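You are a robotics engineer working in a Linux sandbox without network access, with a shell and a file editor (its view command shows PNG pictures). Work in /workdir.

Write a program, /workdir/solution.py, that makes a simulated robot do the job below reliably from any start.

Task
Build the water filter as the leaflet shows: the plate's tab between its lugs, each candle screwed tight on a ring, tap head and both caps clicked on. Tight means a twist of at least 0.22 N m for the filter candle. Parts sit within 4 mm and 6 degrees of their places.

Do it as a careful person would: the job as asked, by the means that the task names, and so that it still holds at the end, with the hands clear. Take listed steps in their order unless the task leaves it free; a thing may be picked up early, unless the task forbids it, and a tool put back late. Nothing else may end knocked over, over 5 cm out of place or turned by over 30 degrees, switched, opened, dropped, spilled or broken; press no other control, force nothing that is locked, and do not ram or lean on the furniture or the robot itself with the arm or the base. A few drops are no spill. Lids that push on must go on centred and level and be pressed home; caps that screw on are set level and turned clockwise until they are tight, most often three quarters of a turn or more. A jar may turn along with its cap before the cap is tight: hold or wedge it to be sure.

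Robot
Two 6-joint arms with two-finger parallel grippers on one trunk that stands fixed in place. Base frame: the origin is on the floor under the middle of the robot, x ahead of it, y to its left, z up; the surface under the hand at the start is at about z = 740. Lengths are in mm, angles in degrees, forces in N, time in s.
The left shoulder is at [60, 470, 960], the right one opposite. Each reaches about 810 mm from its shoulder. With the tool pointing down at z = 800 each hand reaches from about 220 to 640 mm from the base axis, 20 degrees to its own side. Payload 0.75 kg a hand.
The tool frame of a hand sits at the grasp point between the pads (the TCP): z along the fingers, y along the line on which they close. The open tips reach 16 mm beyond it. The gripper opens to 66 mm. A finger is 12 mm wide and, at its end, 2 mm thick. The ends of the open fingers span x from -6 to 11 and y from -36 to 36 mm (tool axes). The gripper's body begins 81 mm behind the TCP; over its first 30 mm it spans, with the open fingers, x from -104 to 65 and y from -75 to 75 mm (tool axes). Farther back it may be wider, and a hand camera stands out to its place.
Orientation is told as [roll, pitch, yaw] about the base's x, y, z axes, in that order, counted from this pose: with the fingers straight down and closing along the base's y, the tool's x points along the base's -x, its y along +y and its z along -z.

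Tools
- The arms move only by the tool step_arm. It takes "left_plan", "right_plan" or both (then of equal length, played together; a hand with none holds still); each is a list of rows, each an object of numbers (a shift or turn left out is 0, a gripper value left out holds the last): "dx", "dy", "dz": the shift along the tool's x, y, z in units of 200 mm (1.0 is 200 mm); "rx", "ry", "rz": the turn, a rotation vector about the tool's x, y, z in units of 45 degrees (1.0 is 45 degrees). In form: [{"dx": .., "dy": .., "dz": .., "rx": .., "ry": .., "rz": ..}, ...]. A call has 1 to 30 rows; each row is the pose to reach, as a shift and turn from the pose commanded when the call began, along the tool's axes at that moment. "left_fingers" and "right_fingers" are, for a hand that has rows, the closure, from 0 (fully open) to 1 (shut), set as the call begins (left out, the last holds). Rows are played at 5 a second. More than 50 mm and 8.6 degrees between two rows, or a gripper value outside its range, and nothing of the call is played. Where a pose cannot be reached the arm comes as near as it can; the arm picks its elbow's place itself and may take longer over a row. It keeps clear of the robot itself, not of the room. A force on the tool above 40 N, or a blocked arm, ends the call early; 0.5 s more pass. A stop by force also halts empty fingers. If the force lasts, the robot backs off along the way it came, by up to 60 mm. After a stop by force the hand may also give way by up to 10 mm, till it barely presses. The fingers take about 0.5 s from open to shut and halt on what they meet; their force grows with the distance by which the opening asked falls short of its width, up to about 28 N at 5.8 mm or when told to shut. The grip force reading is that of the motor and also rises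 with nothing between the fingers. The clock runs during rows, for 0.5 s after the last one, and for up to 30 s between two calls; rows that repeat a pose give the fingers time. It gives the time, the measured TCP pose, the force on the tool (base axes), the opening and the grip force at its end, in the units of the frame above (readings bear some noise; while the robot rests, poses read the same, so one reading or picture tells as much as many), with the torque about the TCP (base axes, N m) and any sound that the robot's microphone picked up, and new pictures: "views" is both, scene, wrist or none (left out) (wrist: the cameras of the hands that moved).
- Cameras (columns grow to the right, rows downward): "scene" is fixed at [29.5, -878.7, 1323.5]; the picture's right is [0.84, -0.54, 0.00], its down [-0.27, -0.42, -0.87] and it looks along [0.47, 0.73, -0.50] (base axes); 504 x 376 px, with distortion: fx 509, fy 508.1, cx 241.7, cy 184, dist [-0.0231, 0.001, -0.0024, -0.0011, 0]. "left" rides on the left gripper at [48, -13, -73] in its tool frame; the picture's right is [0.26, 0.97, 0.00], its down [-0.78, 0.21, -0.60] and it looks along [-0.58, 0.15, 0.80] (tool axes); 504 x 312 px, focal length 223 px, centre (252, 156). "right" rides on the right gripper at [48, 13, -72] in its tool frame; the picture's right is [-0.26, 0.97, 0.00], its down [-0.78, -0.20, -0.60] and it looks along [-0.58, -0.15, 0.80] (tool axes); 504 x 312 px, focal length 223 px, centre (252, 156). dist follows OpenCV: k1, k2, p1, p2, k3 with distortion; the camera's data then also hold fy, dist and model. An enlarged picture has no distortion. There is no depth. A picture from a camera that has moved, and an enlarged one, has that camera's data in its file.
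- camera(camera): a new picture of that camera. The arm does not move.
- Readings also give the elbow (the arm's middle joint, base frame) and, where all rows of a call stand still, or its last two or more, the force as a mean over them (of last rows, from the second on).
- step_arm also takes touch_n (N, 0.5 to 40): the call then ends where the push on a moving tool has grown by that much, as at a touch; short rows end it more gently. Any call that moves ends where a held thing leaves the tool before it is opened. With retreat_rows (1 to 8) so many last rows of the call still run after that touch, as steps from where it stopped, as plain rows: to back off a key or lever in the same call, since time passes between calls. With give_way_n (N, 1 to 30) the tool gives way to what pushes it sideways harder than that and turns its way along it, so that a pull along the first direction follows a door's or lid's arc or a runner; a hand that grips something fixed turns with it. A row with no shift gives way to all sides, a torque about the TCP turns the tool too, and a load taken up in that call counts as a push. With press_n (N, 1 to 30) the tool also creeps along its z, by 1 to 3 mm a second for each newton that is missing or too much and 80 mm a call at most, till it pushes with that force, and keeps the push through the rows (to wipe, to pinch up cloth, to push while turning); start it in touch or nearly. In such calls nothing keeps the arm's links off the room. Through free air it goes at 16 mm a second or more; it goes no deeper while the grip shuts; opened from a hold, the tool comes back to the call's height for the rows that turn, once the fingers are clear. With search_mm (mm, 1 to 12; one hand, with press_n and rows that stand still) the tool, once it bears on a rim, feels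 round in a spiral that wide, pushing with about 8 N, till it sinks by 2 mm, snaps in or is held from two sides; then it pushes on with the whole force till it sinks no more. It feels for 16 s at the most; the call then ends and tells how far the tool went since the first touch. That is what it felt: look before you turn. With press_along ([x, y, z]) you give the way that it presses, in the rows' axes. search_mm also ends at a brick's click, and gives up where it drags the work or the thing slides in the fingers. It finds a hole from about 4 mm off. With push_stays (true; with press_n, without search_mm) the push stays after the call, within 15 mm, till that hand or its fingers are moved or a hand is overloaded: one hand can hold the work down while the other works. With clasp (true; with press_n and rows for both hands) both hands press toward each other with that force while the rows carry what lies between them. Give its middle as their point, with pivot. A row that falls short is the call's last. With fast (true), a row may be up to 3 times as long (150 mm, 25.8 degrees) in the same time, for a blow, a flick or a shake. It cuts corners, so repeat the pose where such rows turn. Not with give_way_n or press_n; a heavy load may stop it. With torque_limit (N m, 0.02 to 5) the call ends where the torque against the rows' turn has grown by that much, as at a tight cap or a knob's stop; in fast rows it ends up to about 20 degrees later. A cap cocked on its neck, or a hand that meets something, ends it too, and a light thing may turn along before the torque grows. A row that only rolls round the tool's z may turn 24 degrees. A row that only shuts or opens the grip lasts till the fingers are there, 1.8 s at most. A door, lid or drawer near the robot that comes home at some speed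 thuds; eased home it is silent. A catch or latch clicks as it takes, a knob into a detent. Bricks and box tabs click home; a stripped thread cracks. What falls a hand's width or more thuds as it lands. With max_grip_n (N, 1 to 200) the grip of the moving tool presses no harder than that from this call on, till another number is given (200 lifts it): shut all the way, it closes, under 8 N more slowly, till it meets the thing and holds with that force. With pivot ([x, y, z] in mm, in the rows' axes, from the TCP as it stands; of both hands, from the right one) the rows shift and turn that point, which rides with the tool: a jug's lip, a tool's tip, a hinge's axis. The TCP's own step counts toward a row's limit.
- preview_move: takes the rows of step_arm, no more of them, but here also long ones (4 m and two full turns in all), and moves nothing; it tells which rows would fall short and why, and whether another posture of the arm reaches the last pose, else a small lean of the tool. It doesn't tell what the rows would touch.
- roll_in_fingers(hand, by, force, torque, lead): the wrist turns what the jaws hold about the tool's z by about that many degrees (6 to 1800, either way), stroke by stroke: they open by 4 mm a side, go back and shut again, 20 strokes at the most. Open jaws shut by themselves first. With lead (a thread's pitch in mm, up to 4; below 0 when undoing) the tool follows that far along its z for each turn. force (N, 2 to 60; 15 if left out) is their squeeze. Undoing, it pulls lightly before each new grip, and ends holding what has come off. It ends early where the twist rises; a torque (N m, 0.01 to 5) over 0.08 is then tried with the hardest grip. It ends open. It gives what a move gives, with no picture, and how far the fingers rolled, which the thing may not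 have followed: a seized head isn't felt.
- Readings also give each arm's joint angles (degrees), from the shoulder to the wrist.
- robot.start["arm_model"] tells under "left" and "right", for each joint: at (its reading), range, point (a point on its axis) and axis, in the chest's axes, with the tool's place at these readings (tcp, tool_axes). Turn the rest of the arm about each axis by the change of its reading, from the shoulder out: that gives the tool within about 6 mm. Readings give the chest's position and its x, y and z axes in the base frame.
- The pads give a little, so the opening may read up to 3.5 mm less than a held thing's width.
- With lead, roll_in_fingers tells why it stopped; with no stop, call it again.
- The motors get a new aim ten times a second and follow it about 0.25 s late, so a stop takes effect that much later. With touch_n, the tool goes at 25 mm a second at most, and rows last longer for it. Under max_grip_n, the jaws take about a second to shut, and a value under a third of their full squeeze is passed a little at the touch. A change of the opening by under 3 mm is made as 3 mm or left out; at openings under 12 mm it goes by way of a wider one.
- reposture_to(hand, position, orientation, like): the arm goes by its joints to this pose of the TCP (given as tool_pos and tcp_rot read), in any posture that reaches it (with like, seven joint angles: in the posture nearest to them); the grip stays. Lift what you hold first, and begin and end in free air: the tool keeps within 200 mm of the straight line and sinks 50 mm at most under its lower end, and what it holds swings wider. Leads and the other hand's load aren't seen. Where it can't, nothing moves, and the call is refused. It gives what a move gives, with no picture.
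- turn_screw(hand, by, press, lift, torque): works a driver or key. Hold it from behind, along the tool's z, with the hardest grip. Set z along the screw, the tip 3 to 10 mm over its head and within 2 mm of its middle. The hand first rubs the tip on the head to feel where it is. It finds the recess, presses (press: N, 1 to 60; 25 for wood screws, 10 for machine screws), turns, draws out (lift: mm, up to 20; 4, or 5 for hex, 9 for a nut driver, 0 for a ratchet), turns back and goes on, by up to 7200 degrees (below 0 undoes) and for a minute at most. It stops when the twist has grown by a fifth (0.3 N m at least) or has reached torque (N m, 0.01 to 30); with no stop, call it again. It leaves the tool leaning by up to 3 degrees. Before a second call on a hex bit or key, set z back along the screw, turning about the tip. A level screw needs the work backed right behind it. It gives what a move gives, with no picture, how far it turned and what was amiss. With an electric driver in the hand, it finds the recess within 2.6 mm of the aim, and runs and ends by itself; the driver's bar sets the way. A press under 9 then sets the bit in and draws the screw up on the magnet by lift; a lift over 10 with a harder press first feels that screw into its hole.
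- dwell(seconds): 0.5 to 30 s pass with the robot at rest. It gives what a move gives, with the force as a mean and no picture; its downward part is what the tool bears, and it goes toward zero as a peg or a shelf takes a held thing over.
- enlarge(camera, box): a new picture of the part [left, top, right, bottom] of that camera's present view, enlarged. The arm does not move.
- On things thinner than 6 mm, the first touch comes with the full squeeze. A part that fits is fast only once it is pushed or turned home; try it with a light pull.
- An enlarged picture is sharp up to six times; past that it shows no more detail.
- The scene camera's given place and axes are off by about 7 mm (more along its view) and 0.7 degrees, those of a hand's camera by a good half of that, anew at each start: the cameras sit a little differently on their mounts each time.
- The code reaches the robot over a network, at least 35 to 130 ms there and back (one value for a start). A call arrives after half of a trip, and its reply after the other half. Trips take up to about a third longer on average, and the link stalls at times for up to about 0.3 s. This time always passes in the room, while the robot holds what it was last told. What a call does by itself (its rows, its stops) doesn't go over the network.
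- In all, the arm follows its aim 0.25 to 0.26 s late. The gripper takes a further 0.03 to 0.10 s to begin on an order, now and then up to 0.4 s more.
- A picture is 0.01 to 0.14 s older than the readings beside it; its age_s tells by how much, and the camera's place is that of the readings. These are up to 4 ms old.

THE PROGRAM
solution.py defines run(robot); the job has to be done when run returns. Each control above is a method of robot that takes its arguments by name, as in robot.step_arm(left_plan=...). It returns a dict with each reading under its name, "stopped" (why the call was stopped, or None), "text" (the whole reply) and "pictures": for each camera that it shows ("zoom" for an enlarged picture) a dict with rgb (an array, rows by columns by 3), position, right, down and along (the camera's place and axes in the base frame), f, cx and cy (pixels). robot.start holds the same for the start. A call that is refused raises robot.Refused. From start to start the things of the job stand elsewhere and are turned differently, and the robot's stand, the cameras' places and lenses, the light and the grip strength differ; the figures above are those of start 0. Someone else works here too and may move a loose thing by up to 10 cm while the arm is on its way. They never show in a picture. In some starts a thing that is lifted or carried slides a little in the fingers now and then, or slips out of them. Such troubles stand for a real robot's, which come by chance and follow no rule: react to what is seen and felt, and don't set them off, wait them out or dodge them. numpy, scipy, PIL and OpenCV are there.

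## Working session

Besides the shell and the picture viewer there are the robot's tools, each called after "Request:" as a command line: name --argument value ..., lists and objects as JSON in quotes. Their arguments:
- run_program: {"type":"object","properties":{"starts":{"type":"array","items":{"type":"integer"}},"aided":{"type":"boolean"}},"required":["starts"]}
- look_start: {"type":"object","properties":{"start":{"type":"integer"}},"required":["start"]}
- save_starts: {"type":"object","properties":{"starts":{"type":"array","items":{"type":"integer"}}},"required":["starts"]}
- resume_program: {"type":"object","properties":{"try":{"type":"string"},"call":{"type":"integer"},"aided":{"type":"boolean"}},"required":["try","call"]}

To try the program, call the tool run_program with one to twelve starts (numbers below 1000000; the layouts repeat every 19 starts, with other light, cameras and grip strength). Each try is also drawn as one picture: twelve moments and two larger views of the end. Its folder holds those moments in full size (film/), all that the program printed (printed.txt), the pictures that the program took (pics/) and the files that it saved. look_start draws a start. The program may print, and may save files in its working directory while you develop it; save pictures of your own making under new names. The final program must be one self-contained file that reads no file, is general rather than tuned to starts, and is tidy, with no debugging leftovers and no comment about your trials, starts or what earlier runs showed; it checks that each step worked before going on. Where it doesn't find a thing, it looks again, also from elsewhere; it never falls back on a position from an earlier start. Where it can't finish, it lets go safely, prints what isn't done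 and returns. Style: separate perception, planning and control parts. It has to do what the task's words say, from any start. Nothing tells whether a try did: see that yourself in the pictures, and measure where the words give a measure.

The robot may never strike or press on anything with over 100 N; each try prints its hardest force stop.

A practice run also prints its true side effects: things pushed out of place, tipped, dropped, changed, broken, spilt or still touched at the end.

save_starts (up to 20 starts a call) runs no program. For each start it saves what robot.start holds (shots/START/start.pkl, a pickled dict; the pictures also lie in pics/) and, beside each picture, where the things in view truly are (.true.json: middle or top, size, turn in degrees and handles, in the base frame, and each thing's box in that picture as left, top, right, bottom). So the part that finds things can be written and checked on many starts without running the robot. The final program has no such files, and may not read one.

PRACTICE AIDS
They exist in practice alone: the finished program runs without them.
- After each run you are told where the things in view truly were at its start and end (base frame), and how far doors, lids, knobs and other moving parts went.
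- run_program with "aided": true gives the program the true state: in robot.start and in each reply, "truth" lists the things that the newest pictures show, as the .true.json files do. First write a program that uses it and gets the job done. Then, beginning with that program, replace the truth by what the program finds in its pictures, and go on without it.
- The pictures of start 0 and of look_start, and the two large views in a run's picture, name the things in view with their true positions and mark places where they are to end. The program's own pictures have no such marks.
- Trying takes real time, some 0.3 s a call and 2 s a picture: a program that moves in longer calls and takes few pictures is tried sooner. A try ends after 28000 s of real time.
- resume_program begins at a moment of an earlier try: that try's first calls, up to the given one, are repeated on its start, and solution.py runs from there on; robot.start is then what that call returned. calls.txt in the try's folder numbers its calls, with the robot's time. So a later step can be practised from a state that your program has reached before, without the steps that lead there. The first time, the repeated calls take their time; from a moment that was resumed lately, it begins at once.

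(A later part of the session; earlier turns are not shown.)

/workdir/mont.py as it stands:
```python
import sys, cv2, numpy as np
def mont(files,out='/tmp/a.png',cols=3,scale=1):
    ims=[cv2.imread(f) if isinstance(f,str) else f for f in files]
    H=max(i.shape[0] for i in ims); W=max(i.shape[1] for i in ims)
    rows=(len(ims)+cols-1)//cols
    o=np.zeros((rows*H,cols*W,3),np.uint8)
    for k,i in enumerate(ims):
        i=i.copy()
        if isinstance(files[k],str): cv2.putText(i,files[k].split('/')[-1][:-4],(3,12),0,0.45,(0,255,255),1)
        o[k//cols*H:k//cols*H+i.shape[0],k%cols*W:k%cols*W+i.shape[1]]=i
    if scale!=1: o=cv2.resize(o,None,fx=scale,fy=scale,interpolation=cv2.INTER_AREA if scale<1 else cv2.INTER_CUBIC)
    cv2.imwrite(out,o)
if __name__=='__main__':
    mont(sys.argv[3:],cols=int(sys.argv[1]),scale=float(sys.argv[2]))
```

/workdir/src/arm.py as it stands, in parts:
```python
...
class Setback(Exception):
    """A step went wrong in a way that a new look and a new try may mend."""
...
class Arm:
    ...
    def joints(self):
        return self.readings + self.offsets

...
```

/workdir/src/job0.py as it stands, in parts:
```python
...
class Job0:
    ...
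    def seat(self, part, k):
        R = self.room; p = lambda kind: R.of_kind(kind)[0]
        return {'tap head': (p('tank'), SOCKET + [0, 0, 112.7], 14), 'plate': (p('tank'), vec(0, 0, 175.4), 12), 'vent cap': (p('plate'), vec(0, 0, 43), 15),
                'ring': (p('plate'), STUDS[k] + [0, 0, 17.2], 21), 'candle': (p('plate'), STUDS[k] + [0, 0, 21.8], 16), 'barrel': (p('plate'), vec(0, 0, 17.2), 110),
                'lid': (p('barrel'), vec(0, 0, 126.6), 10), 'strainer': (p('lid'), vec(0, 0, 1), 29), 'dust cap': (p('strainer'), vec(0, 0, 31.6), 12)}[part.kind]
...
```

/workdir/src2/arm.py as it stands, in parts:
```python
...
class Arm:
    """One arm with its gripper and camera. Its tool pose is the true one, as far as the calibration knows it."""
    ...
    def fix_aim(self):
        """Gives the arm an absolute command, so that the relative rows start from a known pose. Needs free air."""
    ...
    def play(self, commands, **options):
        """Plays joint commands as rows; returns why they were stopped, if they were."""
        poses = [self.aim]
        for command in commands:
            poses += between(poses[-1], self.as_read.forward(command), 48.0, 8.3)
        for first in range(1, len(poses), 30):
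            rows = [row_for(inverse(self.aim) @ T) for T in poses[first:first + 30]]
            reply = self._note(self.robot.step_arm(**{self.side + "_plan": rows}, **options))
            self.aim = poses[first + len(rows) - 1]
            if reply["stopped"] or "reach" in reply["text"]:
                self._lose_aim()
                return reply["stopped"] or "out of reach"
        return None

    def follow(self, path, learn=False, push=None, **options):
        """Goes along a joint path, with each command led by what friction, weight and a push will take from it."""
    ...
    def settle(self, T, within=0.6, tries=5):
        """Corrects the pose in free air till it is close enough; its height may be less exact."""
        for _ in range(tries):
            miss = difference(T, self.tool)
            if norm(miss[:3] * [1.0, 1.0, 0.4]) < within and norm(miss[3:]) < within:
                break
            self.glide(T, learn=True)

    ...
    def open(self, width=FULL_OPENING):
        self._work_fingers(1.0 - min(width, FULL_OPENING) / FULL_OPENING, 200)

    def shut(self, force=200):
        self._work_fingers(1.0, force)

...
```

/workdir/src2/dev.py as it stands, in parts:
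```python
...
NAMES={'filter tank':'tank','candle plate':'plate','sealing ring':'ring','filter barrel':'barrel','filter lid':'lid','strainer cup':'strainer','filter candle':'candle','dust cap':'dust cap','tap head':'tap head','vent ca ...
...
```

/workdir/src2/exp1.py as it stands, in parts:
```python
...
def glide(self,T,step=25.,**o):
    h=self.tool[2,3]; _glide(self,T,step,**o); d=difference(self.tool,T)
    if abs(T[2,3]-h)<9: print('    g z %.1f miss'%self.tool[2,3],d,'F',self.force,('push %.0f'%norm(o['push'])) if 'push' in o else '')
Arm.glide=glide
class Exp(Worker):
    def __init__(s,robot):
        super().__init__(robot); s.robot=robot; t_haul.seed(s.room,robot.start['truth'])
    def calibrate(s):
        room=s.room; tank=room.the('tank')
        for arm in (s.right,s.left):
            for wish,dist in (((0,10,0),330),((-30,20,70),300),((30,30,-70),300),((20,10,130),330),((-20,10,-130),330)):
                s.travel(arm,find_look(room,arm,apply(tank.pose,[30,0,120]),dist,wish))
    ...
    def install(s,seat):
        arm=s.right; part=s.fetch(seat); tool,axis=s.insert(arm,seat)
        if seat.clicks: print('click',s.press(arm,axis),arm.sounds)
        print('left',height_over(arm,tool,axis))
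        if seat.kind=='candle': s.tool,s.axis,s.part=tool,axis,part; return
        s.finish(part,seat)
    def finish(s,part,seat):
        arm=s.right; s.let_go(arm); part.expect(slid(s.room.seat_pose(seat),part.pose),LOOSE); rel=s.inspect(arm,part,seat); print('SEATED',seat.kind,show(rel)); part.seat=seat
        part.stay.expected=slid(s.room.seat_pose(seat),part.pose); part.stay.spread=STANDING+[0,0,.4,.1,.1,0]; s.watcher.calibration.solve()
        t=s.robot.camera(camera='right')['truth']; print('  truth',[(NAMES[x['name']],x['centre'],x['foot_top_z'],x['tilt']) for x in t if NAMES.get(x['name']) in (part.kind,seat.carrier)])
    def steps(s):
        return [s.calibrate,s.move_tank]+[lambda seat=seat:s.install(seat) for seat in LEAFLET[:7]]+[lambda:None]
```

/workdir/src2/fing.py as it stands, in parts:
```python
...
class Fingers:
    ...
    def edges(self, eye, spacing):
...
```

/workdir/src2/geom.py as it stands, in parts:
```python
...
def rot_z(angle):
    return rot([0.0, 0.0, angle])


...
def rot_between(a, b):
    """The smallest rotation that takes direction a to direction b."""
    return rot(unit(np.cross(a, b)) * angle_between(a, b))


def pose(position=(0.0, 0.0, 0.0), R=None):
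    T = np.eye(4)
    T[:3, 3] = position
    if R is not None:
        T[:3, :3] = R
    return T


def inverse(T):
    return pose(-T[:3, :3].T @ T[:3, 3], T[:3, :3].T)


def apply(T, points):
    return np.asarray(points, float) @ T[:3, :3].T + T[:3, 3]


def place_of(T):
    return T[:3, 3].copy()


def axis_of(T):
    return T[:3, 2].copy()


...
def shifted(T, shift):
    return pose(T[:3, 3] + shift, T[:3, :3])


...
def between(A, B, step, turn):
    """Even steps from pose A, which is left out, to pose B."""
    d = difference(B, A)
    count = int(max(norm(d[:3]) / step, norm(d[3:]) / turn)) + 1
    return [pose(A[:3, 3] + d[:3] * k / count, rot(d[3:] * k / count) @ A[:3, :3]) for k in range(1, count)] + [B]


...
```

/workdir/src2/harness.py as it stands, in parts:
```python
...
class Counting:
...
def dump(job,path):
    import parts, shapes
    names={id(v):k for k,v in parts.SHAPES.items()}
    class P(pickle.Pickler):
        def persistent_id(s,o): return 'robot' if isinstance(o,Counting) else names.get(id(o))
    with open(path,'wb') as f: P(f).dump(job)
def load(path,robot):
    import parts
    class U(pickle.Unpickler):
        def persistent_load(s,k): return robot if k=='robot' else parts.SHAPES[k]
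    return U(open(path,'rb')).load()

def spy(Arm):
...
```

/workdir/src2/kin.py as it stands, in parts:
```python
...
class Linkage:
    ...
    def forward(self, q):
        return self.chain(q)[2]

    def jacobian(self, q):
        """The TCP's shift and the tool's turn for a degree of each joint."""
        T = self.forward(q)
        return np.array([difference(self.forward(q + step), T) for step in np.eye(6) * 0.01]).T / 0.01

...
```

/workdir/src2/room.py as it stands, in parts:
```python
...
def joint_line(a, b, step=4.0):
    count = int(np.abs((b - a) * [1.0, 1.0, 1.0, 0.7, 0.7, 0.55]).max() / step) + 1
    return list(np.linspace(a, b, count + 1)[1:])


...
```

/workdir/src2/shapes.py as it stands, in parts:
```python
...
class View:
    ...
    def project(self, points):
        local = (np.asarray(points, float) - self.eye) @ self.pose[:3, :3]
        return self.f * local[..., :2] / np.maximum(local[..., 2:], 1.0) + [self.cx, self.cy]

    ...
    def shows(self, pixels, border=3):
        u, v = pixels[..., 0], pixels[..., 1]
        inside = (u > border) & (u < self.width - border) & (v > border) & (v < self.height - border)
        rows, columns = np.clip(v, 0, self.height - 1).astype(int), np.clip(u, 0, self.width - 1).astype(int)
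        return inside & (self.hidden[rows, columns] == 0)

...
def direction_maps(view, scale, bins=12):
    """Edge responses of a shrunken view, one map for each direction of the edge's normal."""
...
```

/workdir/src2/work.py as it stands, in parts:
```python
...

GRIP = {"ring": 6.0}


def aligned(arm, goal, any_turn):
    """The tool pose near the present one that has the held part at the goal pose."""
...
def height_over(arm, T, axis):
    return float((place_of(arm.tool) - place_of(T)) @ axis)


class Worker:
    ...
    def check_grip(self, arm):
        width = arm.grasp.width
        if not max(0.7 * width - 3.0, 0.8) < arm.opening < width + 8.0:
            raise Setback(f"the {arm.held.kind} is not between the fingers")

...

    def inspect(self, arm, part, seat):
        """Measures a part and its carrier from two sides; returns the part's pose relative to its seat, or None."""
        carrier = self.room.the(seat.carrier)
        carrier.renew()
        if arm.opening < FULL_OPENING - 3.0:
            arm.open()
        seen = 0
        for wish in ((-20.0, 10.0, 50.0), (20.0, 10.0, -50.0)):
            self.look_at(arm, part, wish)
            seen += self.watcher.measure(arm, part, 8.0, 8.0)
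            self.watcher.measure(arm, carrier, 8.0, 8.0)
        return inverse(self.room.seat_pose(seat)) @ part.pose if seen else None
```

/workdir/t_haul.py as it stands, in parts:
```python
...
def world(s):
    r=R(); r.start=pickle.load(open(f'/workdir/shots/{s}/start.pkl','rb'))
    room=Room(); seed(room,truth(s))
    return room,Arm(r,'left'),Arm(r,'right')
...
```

```bash
cd /workdir
cd src2; python3 - <<'EOF'
s=open('arm.py').read()
s=s.replace('''            poses += between(poses[-1], self.as_read.forward(command), 48.0, 8.3)
        for first in range(1, len(poses), 30):
''','''            poses += between(poses[-1], self.as_read.forward(command), 48.0, 8.3)
        return self._play_poses(poses, options)

    def roll(self, angle, **options):
        """Turns the tool about its own axis and leaves the rest of the command as it is."""
        count = int(abs(angle) / 8.3) + 1
        return self._play_poses([self.aim @ pose(R=rot_z(a)) for a in np.linspace(0.0, angle, count + 1)], options)

    def _play_poses(self, poses, options):
        for first in range(1, len(poses), 30):
''')
open('arm.py','w').write(s)
s=open('work.py').read()
s=s.replace('''GRIP = {"ring": 6.0}
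''','''GRIP = {"ring": 6.0}
PITCH, STROKE = 2.0, 240.0
TIGHT = 0.46  # N m as read; the wrist's friction and the reading's noise come on top of the 0.22 that are asked for
''')
s=s.replace('''    def inspect(self''','''    def regrip(self, arm, T):
        """Opens the fingers round the held part, winds the wrist back and takes hold again at about pose T."""
        arm.open(arm.grasp.width + 10.0)
        arm.fix_aim()
        q = arm.linkage.inverse(T)
        q[5] = -arm.linkage.mirror * STROKE / 2
        arm.follow(joint_line(arm.joints, q))
        arm.settle(arm.linkage.forward(q), 0.8, 2)
        arm.shut()
        self.check_grip(arm)

    def tighten(self, arm, axis):
        """Turns on in small steps; tells whether the twist reached that of a tight candle."""
        for _ in range(14):
            arm.roll(2.5)
            if arm.moment @ axis > TIGHT:
                return True
        return False

    def screw(self, arm, home, axis):
        """Screws the held candle down towards its home pose, stroke by stroke, till it is tight."""
        left = min(height_over(arm, home, axis), 7.0)
        centred = pose(place_of(home @ arm.in_hand) + axis * ((place_of(home) - place_of(home @ arm.in_hand)) @ axis),
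                       rot_between(axis_of(home), -axis) @ home[:3, :3])
        for stroke in range(10):
            if stroke:
                self.regrip(arm, shifted(centred, axis * left))
            arm.follow([arm.joints], push=-axis * 7.0)
            start = arm.joints[5]
            stopped = arm.roll(min(STROKE, 165.0 - arm.linkage.mirror * start), torque_limit=0.2)
            left = max(left - abs(arm.joints[5] - start) / 360.0 * PITCH, 0.0)
            print('   stroke', stopped, '%.0f' % abs(arm.joints[5] - start), arm.moment, arm.force, '%.1f' % height_over(arm, home, axis), arm.sounds)
            if (stopped or arm.moment @ axis > 0.25) and self.tighten(arm, axis):
                arm.open(arm.grasp.width + 10.0)
                arm.fix_aim()
                return
        raise Setback("the candle does not get tight")

    def inspect(self''')
open('work.py','w').write(s)
s=open('exp1.py').read()
s=s.replace("if seat.kind=='candle': s.tool,s.axis,s.part=tool,axis,part; return","if seat.kind=='candle': s.screw(arm,tool,axis)")
s=s.replace("for seat in LEAFLET[:7]]","for seat in LEAFLET]")
s=s.replace("Arm.glide=glide\n","""Arm.glide=glide
_roll=Arm.roll
def roll(self,a,**o):
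    r=_roll(self,a,**o)
    if a<5: print('     roll %.1f M %.2f'%(self.joints[5],self.moment[2]),self.force,r or '')
    return r
Arm.roll=roll
""")
s=s.replace("if abs(T[2,3]-h)<9: print(","if abs(T[2,3]-h)<9 and ('push' in o or self.force[2]>9): print(")
s=s.replace("x['foot_top_z'],x['tilt']) for x in t if NAMES.get(x['name']) in (part.kind,seat.carrier)]","x['foot_top_z'],x['tilt'],x['yaw']) for x in t if NAMES.get(x['name']) in (part.kind,seat.carrier) and x['centre'][1]<-550]")
open('exp1.py','w').write(s)
EOF
cd ..; cat > solution.py <<'EOF'
import sys,glob; sys.path[:0]=['/workdir/src2','/workdir']
from exp1 import *
import harness
RESUME=('028_start13',8); LAST=11
harness.spy(Arm)
def run(robot):
    robot=harness.Counting(robot); first=0
    if RESUME:
        f=glob.glob('/workdir/runs/%s/ck%02d_*.pkl'%RESUME)[0]; job=harness.load(f,robot); first=RESUME[1]; robot.n=int(f[:-4].split('_')[-1])
    else: job=Exp(robot)
    for k,step in enumerate(job.steps()):
        if k<first: continue
        harness.dump(job,f'ck{k:02d}_{robot.n}.pkl'); print('== step',k,'call',robot.n,'t',time.process_time()//1)
        if k>=LAST: break
        step()
EOF
python3 - <<'EOF'
import sys; sys.path[:0]=['/workdir/src2']
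from t_haul import *
room,L,R=world(13)
for a in (L,R): print(a.side,a.linkage.mirror,a.linkage.jacobian(a.joints)[:,5],a.linkage.limits[5])
EOF
```

```text
left -1.0 [ 0.  0.  0.  0. -0.  1.] [-175.  175.]
right 1.0 [ 0.  0.  0. -0. -0. -1.] [-175.  175.]
```

Request:
resume_program --try "028_start13" --call 369 --aided true

```text
start 13: the program ran to its end; ended at 1062 s after 215 calls; force stops 0; side effects: none; picture: runs/030_start13/film.png
truly, at the start (base frame, mm): filter tank middle [468.0, -68.0, 848.0], turned -91.0 degrees; candle plate middle [511.0, 136.0, 780.0], turned -91.0 degrees; sealing ring middle [379.0, -182.0, 762.0], turned -91.0 degrees; sealing ring middle [378.0, -252.0, 762.0], turned -91.0 degrees; sealing ring middle [377.0, -322.0, 762.0], turned -91.0 degrees; filter barrel middle [531.0, -261.0, 819.0], turned -87.0 degrees; filter lid middle [362.0, 264.0, 766.0], turned -91.0 degrees; strainer cup middle [499.0, 323.0, 773.0], turned -55.0 degrees; filter candle middle [550.0, -440.0, 803.0], turned -91.0 degrees; filter candle middle [455.0, -438.0, 803.0], turned -91.0 degrees; filter candle middle [360.0, -437.0, 803.0], turned -91.0 degrees; dust cap middle [325.0, 119.0, 760.0], turned -91.0 degrees; tap head middle [328.0, 29.0, 766.0], turned -91.0 degrees; vent cap middle [289.0, -221.0, 761.0], turned 57.0 degrees; black work board middle [436.0, -68.0, 754.0], turned -91.0 degrees
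truly, at the end (base frame, mm): filter tank middle [389.0, -663.0, 837.0], turned 154.0 degrees; candle plate middle [374.0, -690.0, 944.0], turned 153.0 degrees; sealing ring middle [416.0, -696.0, 935.0], turned 120.0 degrees; sealing ring middle [349.0, -738.0, 935.0], turned 62.0 degrees; filter barrel middle [531.0, -261.0, 819.0], turned -87.0 degrees; filter lid middle [358.0, 233.0, 766.0], turned -91.0 degrees; strainer cup middle [499.0, 323.0, 773.0], turned -55.0 degrees; filter candle middle [416.0, -696.0, 989.0], turned -115.0 degrees; filter candle middle [349.0, -738.0, 989.0], turned -145.0 degrees; filter candle middle [345.0, -659.0, 989.0], turned -144.0 degrees; dust cap middle [325.0, 119.0, 760.0], turned -91.0 degrees; tap head middle [427.0, -582.0, 868.0], turned 96.0 degrees; vent cap middle [370.0, -698.0, 971.0], turned -27.0 degrees
2.7  2.6] 5.7 []
   stroke None 239 [-0.1  0.3  0.1] [ 1.1 -1.5  5.5] 1.9 []
   stroke None 239 [0.3 0.6 0.1] [ 1.9 -1.8  5.6] 2.5 []
   stroke stopped in row 27 (right hand): the torque grew by the amount asked; the commanded pose is now the measured one 208 [ 0.1  0.2 -0.4] [ 1.   1.5 -0.2] -0.5 []
     roll 87.6 M 0.08 [ 3.4 -2.7  3.2] 
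     roll 88.8 M 0.45 [ 2.1 -1.7  1.2] 
     roll 90.0 M 0.79 [ 0.6 -2.2  1. ] 
  m15 candle 0.72/0.98 d [-0.8  0.1  1.7 -0.1  0.1  0. ]
  m16 plate 0.65/0.21 d [-0.4  1.5  0.3 -0.1 -0.   0. ]
  m17 candle 0.80/1.00 d [-0.7 -0.2  0.2  0.1 -0.2  0. ]
  m18 plate 0.66/0.42 d [-0.1 -0.4 -0.3  0.1  0.1  1.2]
SEATED candle [-0.1 -0.0 1.3 lean 0.1 yaw -18.9]
  truth [('plate', [374.0, -691.0, 944.0], [916.0, 973.0], 0, 153.0), ('candle', [349.0, -740.0, 989.0], [938.0, 1041.0], 0, -145.0), ('candle', [345.0, -660.0, 989.0], [938.0, 1041.0], 0, -143.0)]
== step 10 call 511 t 8.0
transfer right 0.5 ('top', 62.0, 0) True
  m19 candle 0.81/1.00 d [ 0.1 -0.1  0.3  0.   0.1 -0. ]
  m20 hand candle 0.75/0.82 d [-0.2 -0.4 -0.7 -0.  -0.  -0.1]
  m21 hand candle 0.69/0.82 d [-0.  0. -0.  0.  0.  0.]
  m22 plate 0.68/0.18 d [-0.   0.1 -0.4 -0.1  0.   0.2]
  m23 hand candle 0.70/0.82 d [ 0.  0. -0.  0.  0.  0.]
    g z 1020.6 miss [-0.6  0.1  2.6 -0.1 -0.1 -0. ] F [10.5 -7.  10.2] 
    g z 1020.6 miss [-0.4 -0.   5.  -0.1 -0.4 -0. ] F [ 8.2 -6.  17.9] 
left 6.304733069359666
   stroke None 185 [-0.4  0.5  0.1] [ 3.  -0.4  4.9] 5.4 []
   stroke None 239 [0.2 0.6 0. ] [ 7.7 -4.1  8.6] 5.0 []
   stroke None 239 [-0.3 -0.4  0. ] [-3.6  3.1  0.3] 2.9 []
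   stroke None 239 [0.2 0.6 0. ] [ 7.7 -2.8  8.7] 2.7 []
   stroke stopped in row 24 (right hand): the torque grew by the amount asked; the commanded pose is now the measured one 187 [ 0.1  0.6 -0.4] [ 8.9 -4.5  7.7] 0.7 []
     roll 66.9 M 0.09 [ 4.8 -3.4  5.7] 
     roll 68.5 M 0.31 [ 4.2 -3.4  4. ] 
     roll 70.0 M 0.66 [ 4.3 -3.6  4.4] 
  m24 candle 0.79/1.00 d [-0.3 -1.6  1.7  0.1  0.1  0. ]
  m25 plate 0.70/0.39 d [-0.3  0.4 -0.1  0.  -0.  -0.4]
  m26 candle 0.74/1.00 d [-0.3 -0.6  0.2  0.1 -0.2 -0. ]
  m27 plate 0.71/0.18 d [ 0.2  0.2 -0.1 -0.  -0.   0.3]
SEATED candle [-0.1 -0.2 1.4 lean 0.1 yaw 14.3]
  truth [('plate', [374.0, -690.0, 944.0], [916.0, 973.0], 0, 153.0), ('candle', [416.0, -696.0, 989.0], [938.0, 1041.0], 0, -115.0), ('candle', [349.0, -738.0, 989.0], [938.0, 1041.0], 0, -145.0), ('candle', [345.0, -659.0, 989.0], [938.0, 1041.0], 0, -144.0)]
== step 11 call 584 t 12.0
```

```bash
cd /workdir; cat runs/030_start13/printed.txt | cut -c1-220
```

```text
== step 8 call 369 t 1.0
transfer right 0.3 ('top', 62.0, 0) True
  m1 candle 0.81/1.00 d [-0.3 -0.1  0.7 -0.1  0.   0. ]
  m2 hand candle 0.76/0.82 d [ 0.4 -0.3  0.2  0.2 -0.1 -0.3]
  m3 hand candle 0.64/0.82 d [-0.   0.  -0.2  0.1  0.1 -0. ]
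  m4 plate 0.65/0.36 d [-0.4 -0.3  0.2 -0.  -0.  -0. ]
  m5 hand candle 0.68/0.82 d [ 0.  -0.   0.  -0.  -0.1  0. ]
    g z 1021.5 miss [ 0.2 -0.5  2.  -0.1 -0.1 -0.1] F [ 3.  -1.8 12.7] 
    g z 1021.4 miss [ 0.2 -0.6  4.5 -0.2 -0.3 -0.1] F [ 6.7 -3.  19.1] 
left 5.892434165822989
   stroke None 158 [ 0.2 -0.1  0. ] [-7.2  4.6 -1. ] 5.7 []
   stroke None 239 [-0.4 -0.6  0.1] [-4.7  3.1  0.6] 4.1 []
   stroke None 239 [0.2 0.6 0.1] [-2.6  2.3  2.7] 2.9 []
   stroke None 239 [0.1 0.4 0.1] [-3.   1.9  1.9] 2.1 []
   stroke stopped in row 28 (right hand): the torque grew by the amount asked; the commanded pose is now the measured one 214 [-0.1 -0.1 -0.3] [-3.2  3.7 -0.9] 0.4 []
     roll 95.4 M 0.03 [-4.1  0.7  0.6] 
     roll 96.5 M 0.37 [-1.1  0.3  0.3] 
     roll 98.5 M 0.46 [ 5.2 -1.2  3.9] 
  m6 candle 0.79/1.00 d [-0.4  0.7  1.8 -0.1  0.1  0. ]
  m7 plate 0.67/0.52 d [-0.3  0.  -0.2  0.1 -0.  -2.9]
  m8 candle 0.80/1.00 d [-0.6 -0.6 -0.1  0.2 -0.2 -0. ]
  m9 plate 0.60/0.51 d [ 0.2  0.  -0.3  0.1 -0.1  0.3]
SEATED candle [-0.2 0.2 1.7 lean 0.1 yaw -14.7]
  truth [('plate', [375.0, -692.0, 945.0], [916.0, 973.0], 0, 152.0), ('candle', [346.0, -661.0, 989.0], [938.0, 1041.0], 0, -144.0)]
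== step 9 call 444 t 5.0
transfer right 0.1 ('top', 62.0, 0) True
  m10 candle 0.81/1.00 d [ 0.  -0.3  0.7 -0.   0.   0. ]
  m11 hand candle 0.75/0.81 d [-0.4 -0.1 -0.4 -0.   0.1 -0. ]
  m12 hand candle 0.64/0.81 d [-0.   0.  -0.1  0.1  0.1  0. ]
  m13 plate 0.63/0.26 d [-0.3  0.4  0.2 -0.   0.   0.1]
  m14 hand candle 0.67/0.81 d [ 0.   0.   0.1 -0.  -0.   0. ]
    g z 1021.2 miss [ 0.1 -0.2  3.1 -0.3 -0.3  0.2] F [ 7.5 -6.4 15.5] 
left 6.336604656330431
   stroke None 165 [-0.1  0.6  0.1] [ 6.8 -4.7 11.3] 5.4 []
   stroke None 239 [0.2 0.5 0.1] [-2.   2.7  2.6] 5.7 []
   stroke None 239 [-0.1  0.3  0.1] [ 1.1 -1.5  5.5] 1.9 []
   stroke None 239 [0.3 0.6 0.1] [ 1.9 -1.8  5.6] 2.5 []
   stroke stopped in row 27 (right hand): the torque grew by the amount asked; the commanded pose is now the measured one 208 [ 0.1  0.2 -0.4] [ 1.   1.5 -0.2] -0.5 []
     roll 87.6 M 0.08 [ 3.4 -2.7  3.2] 
     roll 88.8 M 0.45 [ 2.1 -1.7  1.2] 
     roll 90.0 M 0.79 [ 0.6 -2.2  1. ] 
  m15 candle 0.72/0.98 d [-0.8  0.1  1.7 -0.1  0.1  0. ]
  m16 plate 0.65/0.21 d [-0.4  1.5  0.3 -0.1 -0.   0. ]
  m17 candle 0.80/1.00 d [-0.7 -0.2  0.2  0.1 -0.2  0. ]
  m18 plate 0.66/0.42 d [-0.1 -0.4 -0.3  0.1  0.1  1.2]
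SEATED candle [-0.1 -0.0 1.3 lean 0.1 yaw -18.9]
  truth [('plate', [374.0, -691.0, 944.0], [916.0, 973.0], 0, 153.0), ('candle', [349.0, -740.0, 989.0], [938.0, 1041.0], 0, -145.0), ('candle', [345.0, -660.0, 989.0], [938.0, 1041.0], 0, -143.0)]
== step 10 call 511 t 8.0
transfer right 0.5 ('top', 62.0, 0) True
  m19 candle 0.81/1.00 d [ 0.1 -0.1  0.3  0.   0.1 -0. ]
  m20 hand candle 0.75/0.82 d [-0.2 -0.4 -0.7 -0.  -0.  -0.1]
  m21 hand candle 0.69/0.82 d [-0.  0. -0.  0.  0.  0.]
  m22 plate 0.68/0.18 d [-0.   0.1 -0.4 -0.1  0.   0.2]
  m23 hand candle 0.70/0.82 d [ 0.  0. -0.  0.  0.  0.]
    g z 1020.6 miss [-0.6  0.1  2.6 -0.1 -0.1 -0. ] F [10.5 -7.  10.2] 
    g z 1020.6 miss [-0.4 -0.   5.  -0.1 -0.4 -0. ] F [ 8.2 -6.  17.9] 
left 6.304733069359666
   stroke None 185 [-0.4  0.5  0.1] [ 3.  -0.4  4.9] 5.4 []
   stroke None 239 [0.2 0.6 0. ] [ 7.7 -4.1  8.6] 5.0 []
   stroke None 239 [-0.3 -0.4  0. ] [-3.6  3.1  0.3] 2.9 []
   stroke None 239 [0.2 0.6 0. ] [ 7.7 -2.8  8.7] 2.7 []
   stroke stopped in row 24 (right hand): the torque grew by the amount asked; the commanded pose is now the measured one 187 [ 0.1  0.6 -0.4] [ 8.9 -4.5  7.7] 0.7 []
     roll 66.9 M 0.09 [ 4.8 -3.4  5.7] 
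     roll 68.5 M 0.31 [ 4.2 -3.4  4. ] 
     roll 70.0 M 0.66 [ 4.3 -3.6  4.4] 
  m24 candle 0.79/1.00 d [-0.3 -1.6  1.7  0.1  0.1  0. ]
  m25 plate 0.70/0.39 d [-0.3  0.4 -0.1  0.  -0.  -0.4]
  m26 candle 0.74/1.00 d [-0.3 -0.6  0.2  0.1 -0.2 -0. ]
  m27 plate 0.71/0.18 d [ 0.2  0.2 -0.1 -0.  -0.   0.3]
SEATED candle [-0.1 -0.2 1.4 lean 0.1 yaw 14.3]
  truth [('plate', [374.0, -690.0, 944.0], [916.0, 973.0], 0, 153.0), ('candle', [416.0, -696.0, 989.0], [938.0, 1041.0], 0, -115.0), ('candle', [349.0, -738.0, 989.0], [938.0, 1041.0], 0, -145.0), ('candle', [345.0, -65
== step 11 call 584 t 12.0
```

```bash
cd /workdir
cd src2; python3 - <<'EOF'
s=open('arm.py').read()
s=s.replace('''    def roll(self, angle, **options):''','''    def roll(self, angle, step=8.3, **options):''').replace("count = int(abs(angle) / 8.3) + 1","count = int(abs(angle) / step) + 1")
open('arm.py','w').write(s)
s=open('work.py').read()
a=s.index("    def tighten(self"); b=s.index("    def inspect(self")
s=s[:a]+'''    def tighten(self, arm, axis):
        """Turns on in small steps; tells whether the twist reached that of a tight candle."""
        twists = []
        for _ in range(16):
            arm.roll(0.8 if twists and twists[-1] > 0.2 else 1.5)
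            twists.append(arm.moment @ axis)
            if len(twists) > 1 and min(twists[-2:]) > TIGHT - 0.08 and twists[-1] > TIGHT:
                return True
        return False

    def screw(self, arm, home, axis):
        """Screws the held candle down to its home pose, stroke by stroke and slowly at the end, till it is tight."""
        foot = place_of(home @ arm.in_hand)
        centred = pose(foot + axis * ((place_of(home) - foot) @ axis), rot_between(axis_of(home), -axis) @ home[:3, :3])
        left = THREAD
        while left > -THREAD / 2:
            if arm.linkage.mirror * arm.joints[5] > STROKE / 2 - 45.0:
                self.regrip(arm, shifted(centred, axis * max(left, 0.0) / 360.0 * PITCH))
            start, ending = arm.joints[5], left < 60.0
            if arm.aim_known:
                arm.follow([arm.joints], push=-axis * (12.0 if ending else 7.0))
            room_to_turn = STROKE / 2 + 30.0 - arm.linkage.mirror * start
            stopped = arm.roll(min(room_to_turn, 58.0 if ending else left - 30.0), 2.0 if ending else 8.3, torque_limit=0.22)
            left -= max(abs(arm.joints[5] - start), 20.0)
            print('   stroke', bool(stopped), '%.0f' % left, arm.moment, arm.force, '%.1f' % height_over(arm, home, axis), arm.sounds)
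            if (stopped or arm.moment @ axis > 0.25) and self.tighten(arm, axis):
                arm.open(arm.grasp.width + 10.0)
                arm.fix_aim()
                return
        raise Setback("the candle does not get tight")

'''+s[b:]
s=s.replace('''PITCH, STROKE = 2.0, 240.0
TIGHT = 0.46 ''','''PITCH, THREAD, STROKE = 2.0, 1080.0, 240.0
TIGHT = 0.42 ''')
open('work.py','w').write(s)
EOF
cd ..; sed -i "s/^RESUME=.*/RESUME=('030_start13',10); LAST=15/" solution.py
```

```text
(no output)
```

Request:
resume_program --try "030_start13" --call 511 --aided true

```text
start 13: the program crashed; ended at 957 s after 29 calls; force stops 0; side effects: wfilter candle0 is still touched; picture: runs/031_start13/film.png
truly, at the start (base frame, mm): filter tank middle [468.0, -68.0, 848.0], turned -91.0 degrees; candle plate middle [511.0, 136.0, 780.0], turned -91.0 degrees; sealing ring middle [379.0, -182.0, 762.0], turned -91.0 degrees; sealing ring middle [378.0, -252.0, 762.0], turned -91.0 degrees; sealing ring middle [377.0, -322.0, 762.0], turned -91.0 degrees; filter barrel middle [531.0, -261.0, 819.0], turned -87.0 degrees; filter lid middle [362.0, 264.0, 766.0], turned -91.0 degrees; strainer cup middle [499.0, 323.0, 773.0], turned -55.0 degrees; filter candle middle [550.0, -440.0, 803.0], turned -91.0 degrees; filter candle middle [455.0, -438.0, 803.0], turned -91.0 degrees; filter candle middle [360.0, -437.0, 803.0], turned -91.0 degrees; dust cap middle [325.0, 119.0, 760.0], turned -91.0 degrees; tap head middle [328.0, 29.0, 766.0], turned -91.0 degrees; vent cap middle [289.0, -221.0, 761.0], turned 57.0 degrees; black work board middle [436.0, -68.0, 754.0], turned -91.0 degrees
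truly, at the end (base frame, mm): filter tank middle [389.0, -663.0, 836.0], turned 154.0 degrees; candle plate middle [376.0, -690.0, 944.0], turned 154.0 degrees; filter barrel middle [531.0, -261.0, 819.0], turned -87.0 degrees; filter lid middle [358.0, 233.0, 766.0], turned -91.0 degrees; strainer cup middle [499.0, 323.0, 773.0], turned -55.0 degrees; filter candle middle [417.0, -695.0, 995.0], turned -102.0 degrees; filter candle middle [351.0, -739.0, 989.0], turned -144.0 degrees; filter candle middle [346.0, -660.0, 989.0], turned -142.0 degrees; dust cap middle [325.0, 119.0, 760.0], turned -91.0 degrees; tap head middle [427.0, -582.0, 868.0], turned 96.0 degrees; vent cap middle [372.0, -698.0, 971.0], turned -26.0 degrees
== step 10 call 511 t 1.0
transfer right 0.5 ('top', 62.0, 0) True
  m1 candle 0.83/1.00 d [ 0.1  0.   0.3 -0.   0.   0. ]
  m2 hand candle 0.75/0.81 d [ 0.  -0.4 -0.4  0.   0.  -0.2]
  m3 hand candle 0.72/0.82 d [ 0.  -0.   0.   0.  -0.1 -0. ]
  m4 plate 0.62/0.19 d [ 0.4 -0.3 -0.5  0.   0.1  0.5]
  m5 hand candle 0.69/0.82 d [ 0.1  0.1 -0.1  0.1 -0.   0. ]
    g z 1020.0 miss [ 0.8  0.5  2.5  0.  -0.3  0. ] F [ 8.6 -6.3 19. ] 
left 6.171822431743738
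Traceback (most recent call last):
  File "solution.py", line 15, in run
    step()
    ~~~~^^
  File "/workdir/src2/exp1.py", line 80, in <lambda>
    return [s.calibrate,s.move_tank]+[lambda seat=seat:s.install(seat) for seat in LEAFLET]+[lambda:None]
                                                       ~~~~~~~~~^^^^^^
  File "/workdir/src2/exp1.py", line 73, in install
    if seat.kind=='candle': s.screw(arm,tool,axis)
                            ~~~~~~~^^^^^^^^^^^^^^^
  File "/workdir/src2/work.py", line 216, in screw
    stopped = arm.roll(min(room_to_turn, 58.0 if ending else left - 30.0), 2.0 if ending else 8.3, torque_limit=0.22)
TypeError: roll() takes 2 positional arguments but 3 were given
```

```bash
cd /workdir; head -c 4500 runs/031_start13/printed.txt | cut -c1-200
```

```text
== step 10 call 511 t 1.0
transfer right 0.5 ('top', 62.0, 0) True
  m1 candle 0.83/1.00 d [ 0.1  0.   0.3 -0.   0.   0. ]
  m2 hand candle 0.75/0.81 d [ 0.  -0.4 -0.4  0.   0.  -0.2]
  m3 hand candle 0.72/0.82 d [ 0.  -0.   0.   0.  -0.1 -0. ]
  m4 plate 0.62/0.19 d [ 0.4 -0.3 -0.5  0.   0.1  0.5]
  m5 hand candle 0.69/0.82 d [ 0.1  0.1 -0.1  0.1 -0.   0. ]
    g z 1020.0 miss [ 0.8  0.5  2.5  0.  -0.3  0. ] F [ 8.6 -6.3 19. ] 
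left 6.171822431743738
Traceback (most recent call last):
  File "solution.py", line 15, in run
    step()
    ~~~~^^
  File "/workdir/src2/exp1.py", line 80, in <lambda>
    return [s.calibrate,s.move_tank]+[lambda seat=seat:s.install(seat) for seat in LEAFLET]+[lambda:None]
                                                       ~~~~~~~~~^^^^^^
  File "/workdir/src2/exp1.py", line 73, in install
    if seat.kind=='candle': s.screw(arm,tool,axis)
                            ~~~~~~~^^^^^^^^^^^^^^^
  File "/workdir/src2/work.py", line 216, in screw
    stopped = arm.roll(min(room_to_turn, 58.0 if ending else left - 30.0), 2.0 if ending else 8.3, torque_limit=0.22)
TypeError: roll() takes 2 positional arguments but 3 were given
```

```bash
cd /workdir; sed -i 's/def roll(self,a,\*\*o):/def roll(self,a,*r,**o):/; s/r=_roll(self,a,\*\*o)/r=_roll(self,a,*r,**o)/' src2/exp1.py
cat >> solution.py <<'EOF'
_run=run
def run(robot):
    import contextlib,traceback
    with open('log.txt','w') as f, contextlib.redirect_stdout(f):
        try: _run(robot)
        except Exception: traceback.print_exc(file=f)
EOF
```

```text
(no output)
```

Request:
resume_program --try "030_start13" --call 511 --aided true

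```text
start 13: the program ran to its end; ended at 1149 s after 122 calls; force stops 0; side effects: none; picture: runs/032_start13/film.png
truly, at the start (base frame, mm): filter tank middle [468.0, -68.0, 848.0], turned -91.0 degrees; candle plate middle [511.0, 136.0, 780.0], turned -91.0 degrees; sealing ring middle [379.0, -182.0, 762.0], turned -91.0 degrees; sealing ring middle [378.0, -252.0, 762.0], turned -91.0 degrees; sealing ring middle [377.0, -322.0, 762.0], turned -91.0 degrees; filter barrel middle [531.0, -261.0, 819.0], turned -87.0 degrees; filter lid middle [362.0, 264.0, 766.0], turned -91.0 degrees; strainer cup middle [499.0, 323.0, 773.0], turned -55.0 degrees; filter candle middle [550.0, -440.0, 803.0], turned -91.0 degrees; filter candle middle [455.0, -438.0, 803.0], turned -91.0 degrees; filter candle middle [360.0, -437.0, 803.0], turned -91.0 degrees; dust cap middle [325.0, 119.0, 760.0], turned -91.0 degrees; tap head middle [328.0, 29.0, 766.0], turned -91.0 degrees; vent cap middle [289.0, -221.0, 761.0], turned 57.0 degrees; black work board middle [436.0, -68.0, 754.0], turned -91.0 degrees
truly, at the end (base frame, mm): filter tank middle [389.0, -663.0, 837.0], turned 154.0 degrees; candle plate middle [374.0, -689.0, 944.0], turned 152.0 degrees; filter barrel middle [371.0, -698.0, 1007.0], turned -177.0 degrees; filter lid middle [358.0, 233.0, 766.0], turned -91.0 degrees; strainer cup middle [499.0, 323.0, 773.0], turned -55.0 degrees; filter candle middle [416.0, -695.0, 989.0], turned -111.0 degrees; filter candle middle [349.0, -738.0, 989.0], turned -145.0 degrees; filter candle middle [345.0, -658.0, 989.0], turned -144.0 degrees; dust cap middle [325.0, 119.0, 760.0], turned -91.0 degrees; tap head middle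 [427.0, -582.0, 868.0], turned 95.0 degrees; black work board middle [436.0, -68.0, 754.0], turned -91.0 degrees
```

```bash
cd /workdir; cat runs/032_start13/log.txt | cut -c1-200 | tail -n +8
```

```text
    g z 1022.3 miss [-0.1  0.   2.4 -0.1 -0.1 -0.2] F [10.2 -7.5 15.8] 
    g z 1022.2 miss [-0.1  0.   4.8 -0.2 -0.4 -0.2] F [ 8.2 -5.9 18. ] 
left 6.516232161813795
   stroke False 910 [0.  0.4 0.1] [ 3.3 -1.   4.7] 5.4 []
   stroke False 640 [-0.1  0.1  0. ] [ 0.5 -0.1  0.3] 4.7 []
   stroke False 371 [0.1 0.2 0.1] [ 3.8 -1.   4.6] 2.4 []
   stroke False 101 [0.1 0.6 0.1] [ 6.8 -3.2  7.4] 1.2 []
   stroke False 31 [0.1 0.3 0. ] [ 5.5 -3.7  9.5] 0.6 []
   stroke True -7 [-0.   0.1 -0.2] [ 8.  -4.9  7.7] -0.0 []
     roll -12.0 M 0.21 [-0.5 -0.1  2.2] 
     roll -11.8 M 0.32 [ 5.2 -3.   4.3] 
     roll -11.1 M 0.35 [ 4.5 -3.2  4.6] 
     roll -10.3 M 0.35 [-0.4 -0.2  1.3] 
     roll -9.9 M 0.46 [ 3.1 -3.3  2.7] 
  m6 candle 0.80/1.00 d [-0.8  0.   1.6  0.   0.5  0. ]
  m7 plate 0.66/0.40 d [-0.2  0.9 -0.3  0.1 -0.  -0.5]
  m8 candle 0.74/1.00 d [-0.4 -0.8  0.4  0.  -0.3 -0. ]
  m9 plate 0.74/0.18 d [-0.1 -0.1  0.1 -0.  -0.   0.3]
SEATED candle [-0.2 -0.1 1.5 lean 0.1 yaw 93.8]
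  truth [('plate', [374.0, -689.0, 944.0], [916.0, 973.0], 0, 152.0), ('candle', [416.0, -695.0, 989.0], [938.0, 1041.0], 0, -111.0), ('candle', [349.0, -738.0, 989.0], [938.0, 1041.0], 0, -145.0), ('
== step 11 call 593 t 4.0
transfer right 2.5 ('wall', 90, 0) True
  m10 barrel 0.86/0.51 d [ 0.1 -0.   0.6  0.  -0.   0.1]
  m11 hand barrel 0.79/0.35 d [-5.2 -2.1 -1.1 -1.   0.5  1.8]
  m12 hand barrel 0.59/0.35 d [-0.4  1.2  0.4  0.6  0.1  0. ]
  m13 plate 0.58/0.23 d [-0.   0.1 -0.5  0.1  0.1 -0. ]
    g z 1191.8 miss [-1.5  0.8 -0.3  0.1  0.2  0. ] F [ 7.3 -7.8 10.5] 
  m14 hand barrel 0.47/0.27 d [ 0.1  4.1  2.6  1.8 -0.1  0.2]
    g z 1066.1 miss [-1.1  0.2  1.5  0.  -0.2  0.2] F [ 2.5 -3.2 13. ] 
    g z 1064.3 miss [ 0.1 -0.3  0.6 -0.1 -0.1  0.3] F [ 2.9 -3.1 11.1] 
    g z 1063.8 miss [ 0.1 -0.2  2.6 -0.2 -0.2  0.1] F [ 4.6 -2.9 19.2] 
left 11.260119247535927
  m15 barrel 0.47/0.57 d [ 0.4 -5.8  8.2 -1.  -0.4  0.2]
  m16 plate 0.38/0.28 d [-0.1 -0.1  0.  -0.1 -0.1  0. ]
  m17 barrel 0.34/0.60 d [ 1.4  1.8 -2.6 -0.6 -0.2  0.1]
  m18 plate 0.38/0.21 d [-0.   0.1 -0.2  0.1  0.  -0. ]
SEATED barrel [-5.0 -3.9 7.9 lean 1.1 yaw 31.1]
  truth [('plate', [374.0, -689.0, 944.0], [916.0, 973.0], 0, 152.0), ('barrel', [371.0, -698.0, 1007.0], [932.0, 1082.0], 5, -177.0)]
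== step 12 call 629 t 9.0
transfer left 9.3 ('top', 15.0, 20) False
  m19 lid 0.76/0.52 d [ -4.6 -28.6  -1.1   0.    0.2  -0. ]
Traceback (most recent call last):
  File "solution.py", line 20, in run
    try: _run(robot)
         ~~~~^^^^^^^
  File "solution.py", line 15, in run
    step()
    ~~~~^^
  File "/workdir/src2/exp1.py", line 80, in <lambda>
    return [s.calibrate,s.move_tank]+[lambda seat=seat:s.install(seat) for seat in LEAFLET]+[lambda:None]
                                                       ~~~~~~~~~^^^^^^
  File "/workdir/src2/exp1.py", line 70, in install
    arm=s.right; part=s.fetch(seat); tool,axis=s.insert(arm,seat)
                      ~~~~~~~^^^^^^
  File "/workdir/src2/exp1.py", line 66, in fetch
    s.pick(tr.arm,part,tr.grasp)
    ~~~~~~^^^^^^^^^^^^^^^^^^^^^^
  File "/workdir/src2/work.py", line 93, in pick
    self.approach(arm, part, grasp)
    ~~~~~~~~~~~~~^^^^^^^^^^^^^^^^^^
  File "/workdir/src2/work.py", line 71, in approach
    raise Setback(f"the {part.kind} has moved")
geom.Setback: the lid has moved
```

```bash
cd /workdir/runs/032_start13; python3 ../../mont.py 3 1.0 m010* m011* m012* m014* m015* m017*
```

```text
(no output)
```

View /tmp/a.png

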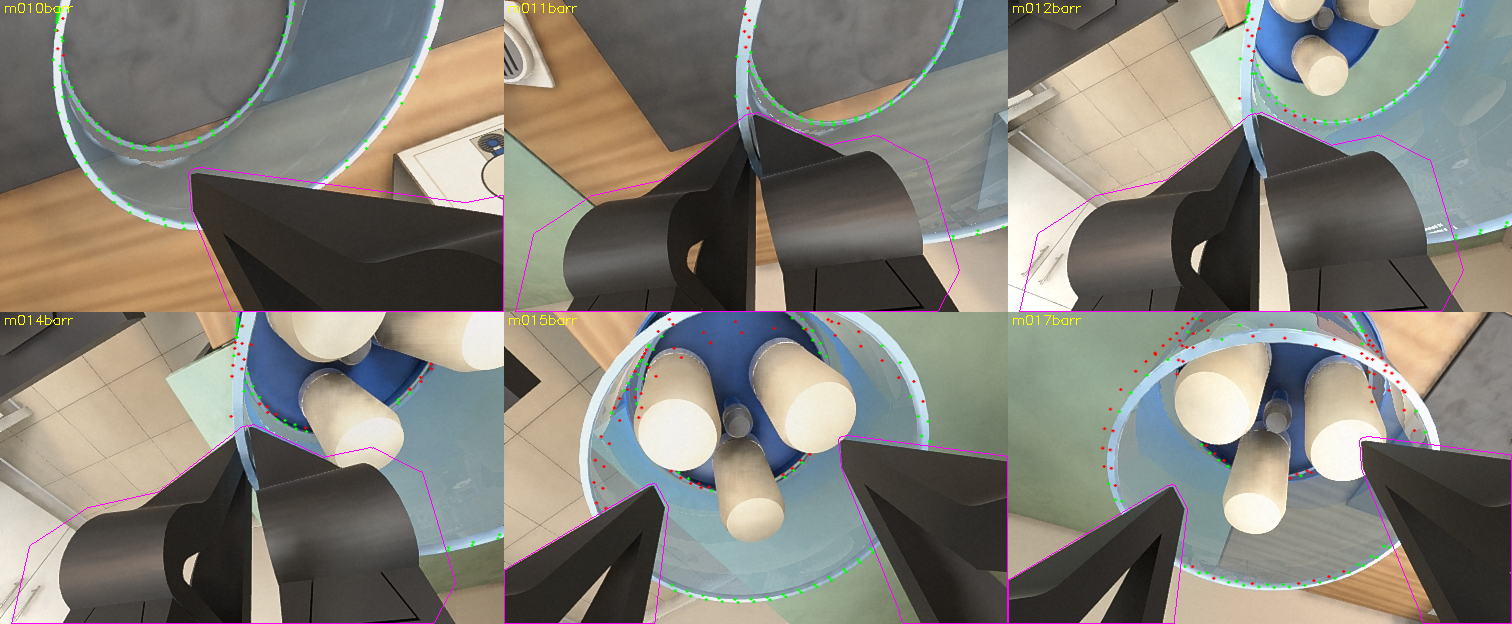

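```bash
cd /workdir
cat > src2/find.py <<'EOF'
from parts import *

# =============================================================================
# Perception: searching the pictures for a part
# =============================================================================

TILE = 90.0  # over this width a shape keeps its outline well enough


class Evidence:
    """A view with its edge maps at several scales."""

    def __init__(self, view):
        self.view, self.maps = view, {}

    def at_scale(self, scale):
        if scale not in self.maps:
            self.maps[scale] = direction_maps(self.view, scale)
        return self.maps[scale]

    def votes(self, shape, T, offsets, step):
        """For the shape at pose T, shifted by each offset: its edges' mean response, and the share that is in view."""
        view, centre = self.view, apply(T, shape.centre)
        depth = view.depth(centre)
        if not view.shows(view.project(centre), -(shape.size + TILE / 2) * view.f / max(depth, 1.0)) and shape.size < 200 \
                or depth < 80.0 or depth > 700.0:
            return 0.0, 0.0
        points, tangents = shape.edges(apply(inverse(T), view.eye), shape.size / 6.0)
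        points, tangents = apply(T, points), tangents @ T[:3, :3].T
        along_edge = view.project(points + 0.05 * tangents) - view.project(points)
        scale = 2.0 ** min(0, np.round(np.log2(1.4 * depth / (step * view.f))))
        maps = self.at_scale(scale)
        bins = np.round(np.arctan2(along_edge[:, 0], -along_edge[:, 1]) / np.pi * len(maps)).astype(int) % len(maps)
        pixels = view.project(points + offsets[:, None])
        shown = view.shows(pixels)
        u, v = (np.where(shown[..., None], pixels, 0.0) * scale).astype(int).transpose(2, 0, 1)
        return (maps[bins, v, u] * shown).mean(1), shown.mean(1)
EOF
cat > /tmp/t1.py <<'EOF'
import sys; sys.path[:0]=['/workdir/src2','/workdir']
from dev import *
for s in range(19):
    st=pickle.load(open(f'/workdir/shots/{s}/start.pkl','rb'))
    print(s,np.array(st['left_tool_pos']),np.array(st['right_tool_pos']),np.array(st['left_tcp_rot']),np.array(st['pictures']['scene']['position']))
EOF
python3 /tmp/t1.py; python3 mont.py 5 0.6 shots/{0,1,2,3,4,6,7,8,10,12}/pics/000_left.png shots/{0,1,2,3,4,6,7,8,10,12}/pics/000_right.png
```

```text
0 [ 352.7   34.6 1030.4] [ 391.8 -332.4 1067.5] [ 0.7  0.4 -0.1] [  29.5 -878.7 1323.5]
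1 [337.1 108.7 999.9] [ 316.9 -158.7 1043.8] [ 0.6  0.3 -0.1] [ 231.8  847.4 1222.5]
2 [ 311.9  168.3 1073.2] [ 334.4 -116.8 1000.3] [0.6 0.4 0. ] [ 153.2 1057.4 1187.6]
3 [ 297.5  191.9 1104. ] [ 331.6 -122.8 1000.3] [ 0.4  0.5 -0.1] [ 144.9 1311.6 1399.5]
4 [ 278.2   83.9 1080.2] [ 351.7 -227.  1052.6] [ 0.6  0.3 -0.1] [ 148.  1185.4 1273.2]
5 [ 327.   134.7 1000.5] [ 325.  -139.9 1000.8] [0.5 0.5 0. ] [  33.8 1279.  1204.9]
6 [ 351.6  227.5 1084.4] [ 343.5  -85.8 1000.6] [0.4 0.5 0. ] [  75.3  862.3 1229.6]
7 [ 334.9  115.3 1038.2] [ 266.  -115.5 1065.9] [ 0.6  0.4 -0.1] [  50.4  946.2 1107.2]
8 [338.3 104.2 999.6] [ 329.7 -129.  1032. ] [0.7 0.5 0. ] [ 112.2 -861.6 1266.7]
9 [ 266.3  115.  1080.3] [ 337.7 -104.7 1027.9] [0.6 0.5 0. ] [   28.3 -1160.   1348.5]
10 [ 318.3  154.4 1060.9] [ 342.2  -88.7 1000.4] [ 0.4  0.4 -0.1] [-105.8 1267.6 1266.8]
11 [ 373.7  188.1 1001.1] [ 370.7 -193.7 1034.9] [0.4 0.5 0. ] [ 130.3  963.1 1152.9]
12 [ 328.2  133.3 1000.1] [ 325.1 -139.3 1000.6] [0.6 0.5 0. ] [ 197.4  949.4 1286.4]
13 [ 286.3   48.8 1070.9] [ 292.5 -200.2 1131.4] [0.7 0.4 0. ] [ 259.9  765.8 1310.3]
14 [ 276.2   88.9 1070.3] [ 326.  -137.3 1000.4] [ 0.5  0.5 -0.1] [ -73.8 1223.6 1399.6]
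15 [ 369.   197.1 1001.1] [ 335.8 -112.1 1000.2] [0.5 0.5 0. ] [ 197.6  957.5 1187.5]
16 [ 310.5  171.4 1084.7] [ 338.5 -103.7 1037.9] [0.5 0.4 0. ] [  11.3  853.3 1228.7]
17 [ 335.2  115.4 1036.1] [ 380.6 -173.2 1000.9] [ 0.5  0.4 -0.1] [ 287.8 1006.1 1130.8]
18 [ 309.8  172.5 1073.2] [ 332.9 -121.  1000.7] [ 0.5  0.3 -0.1] [  -4.1  866.2 1109.8]
```

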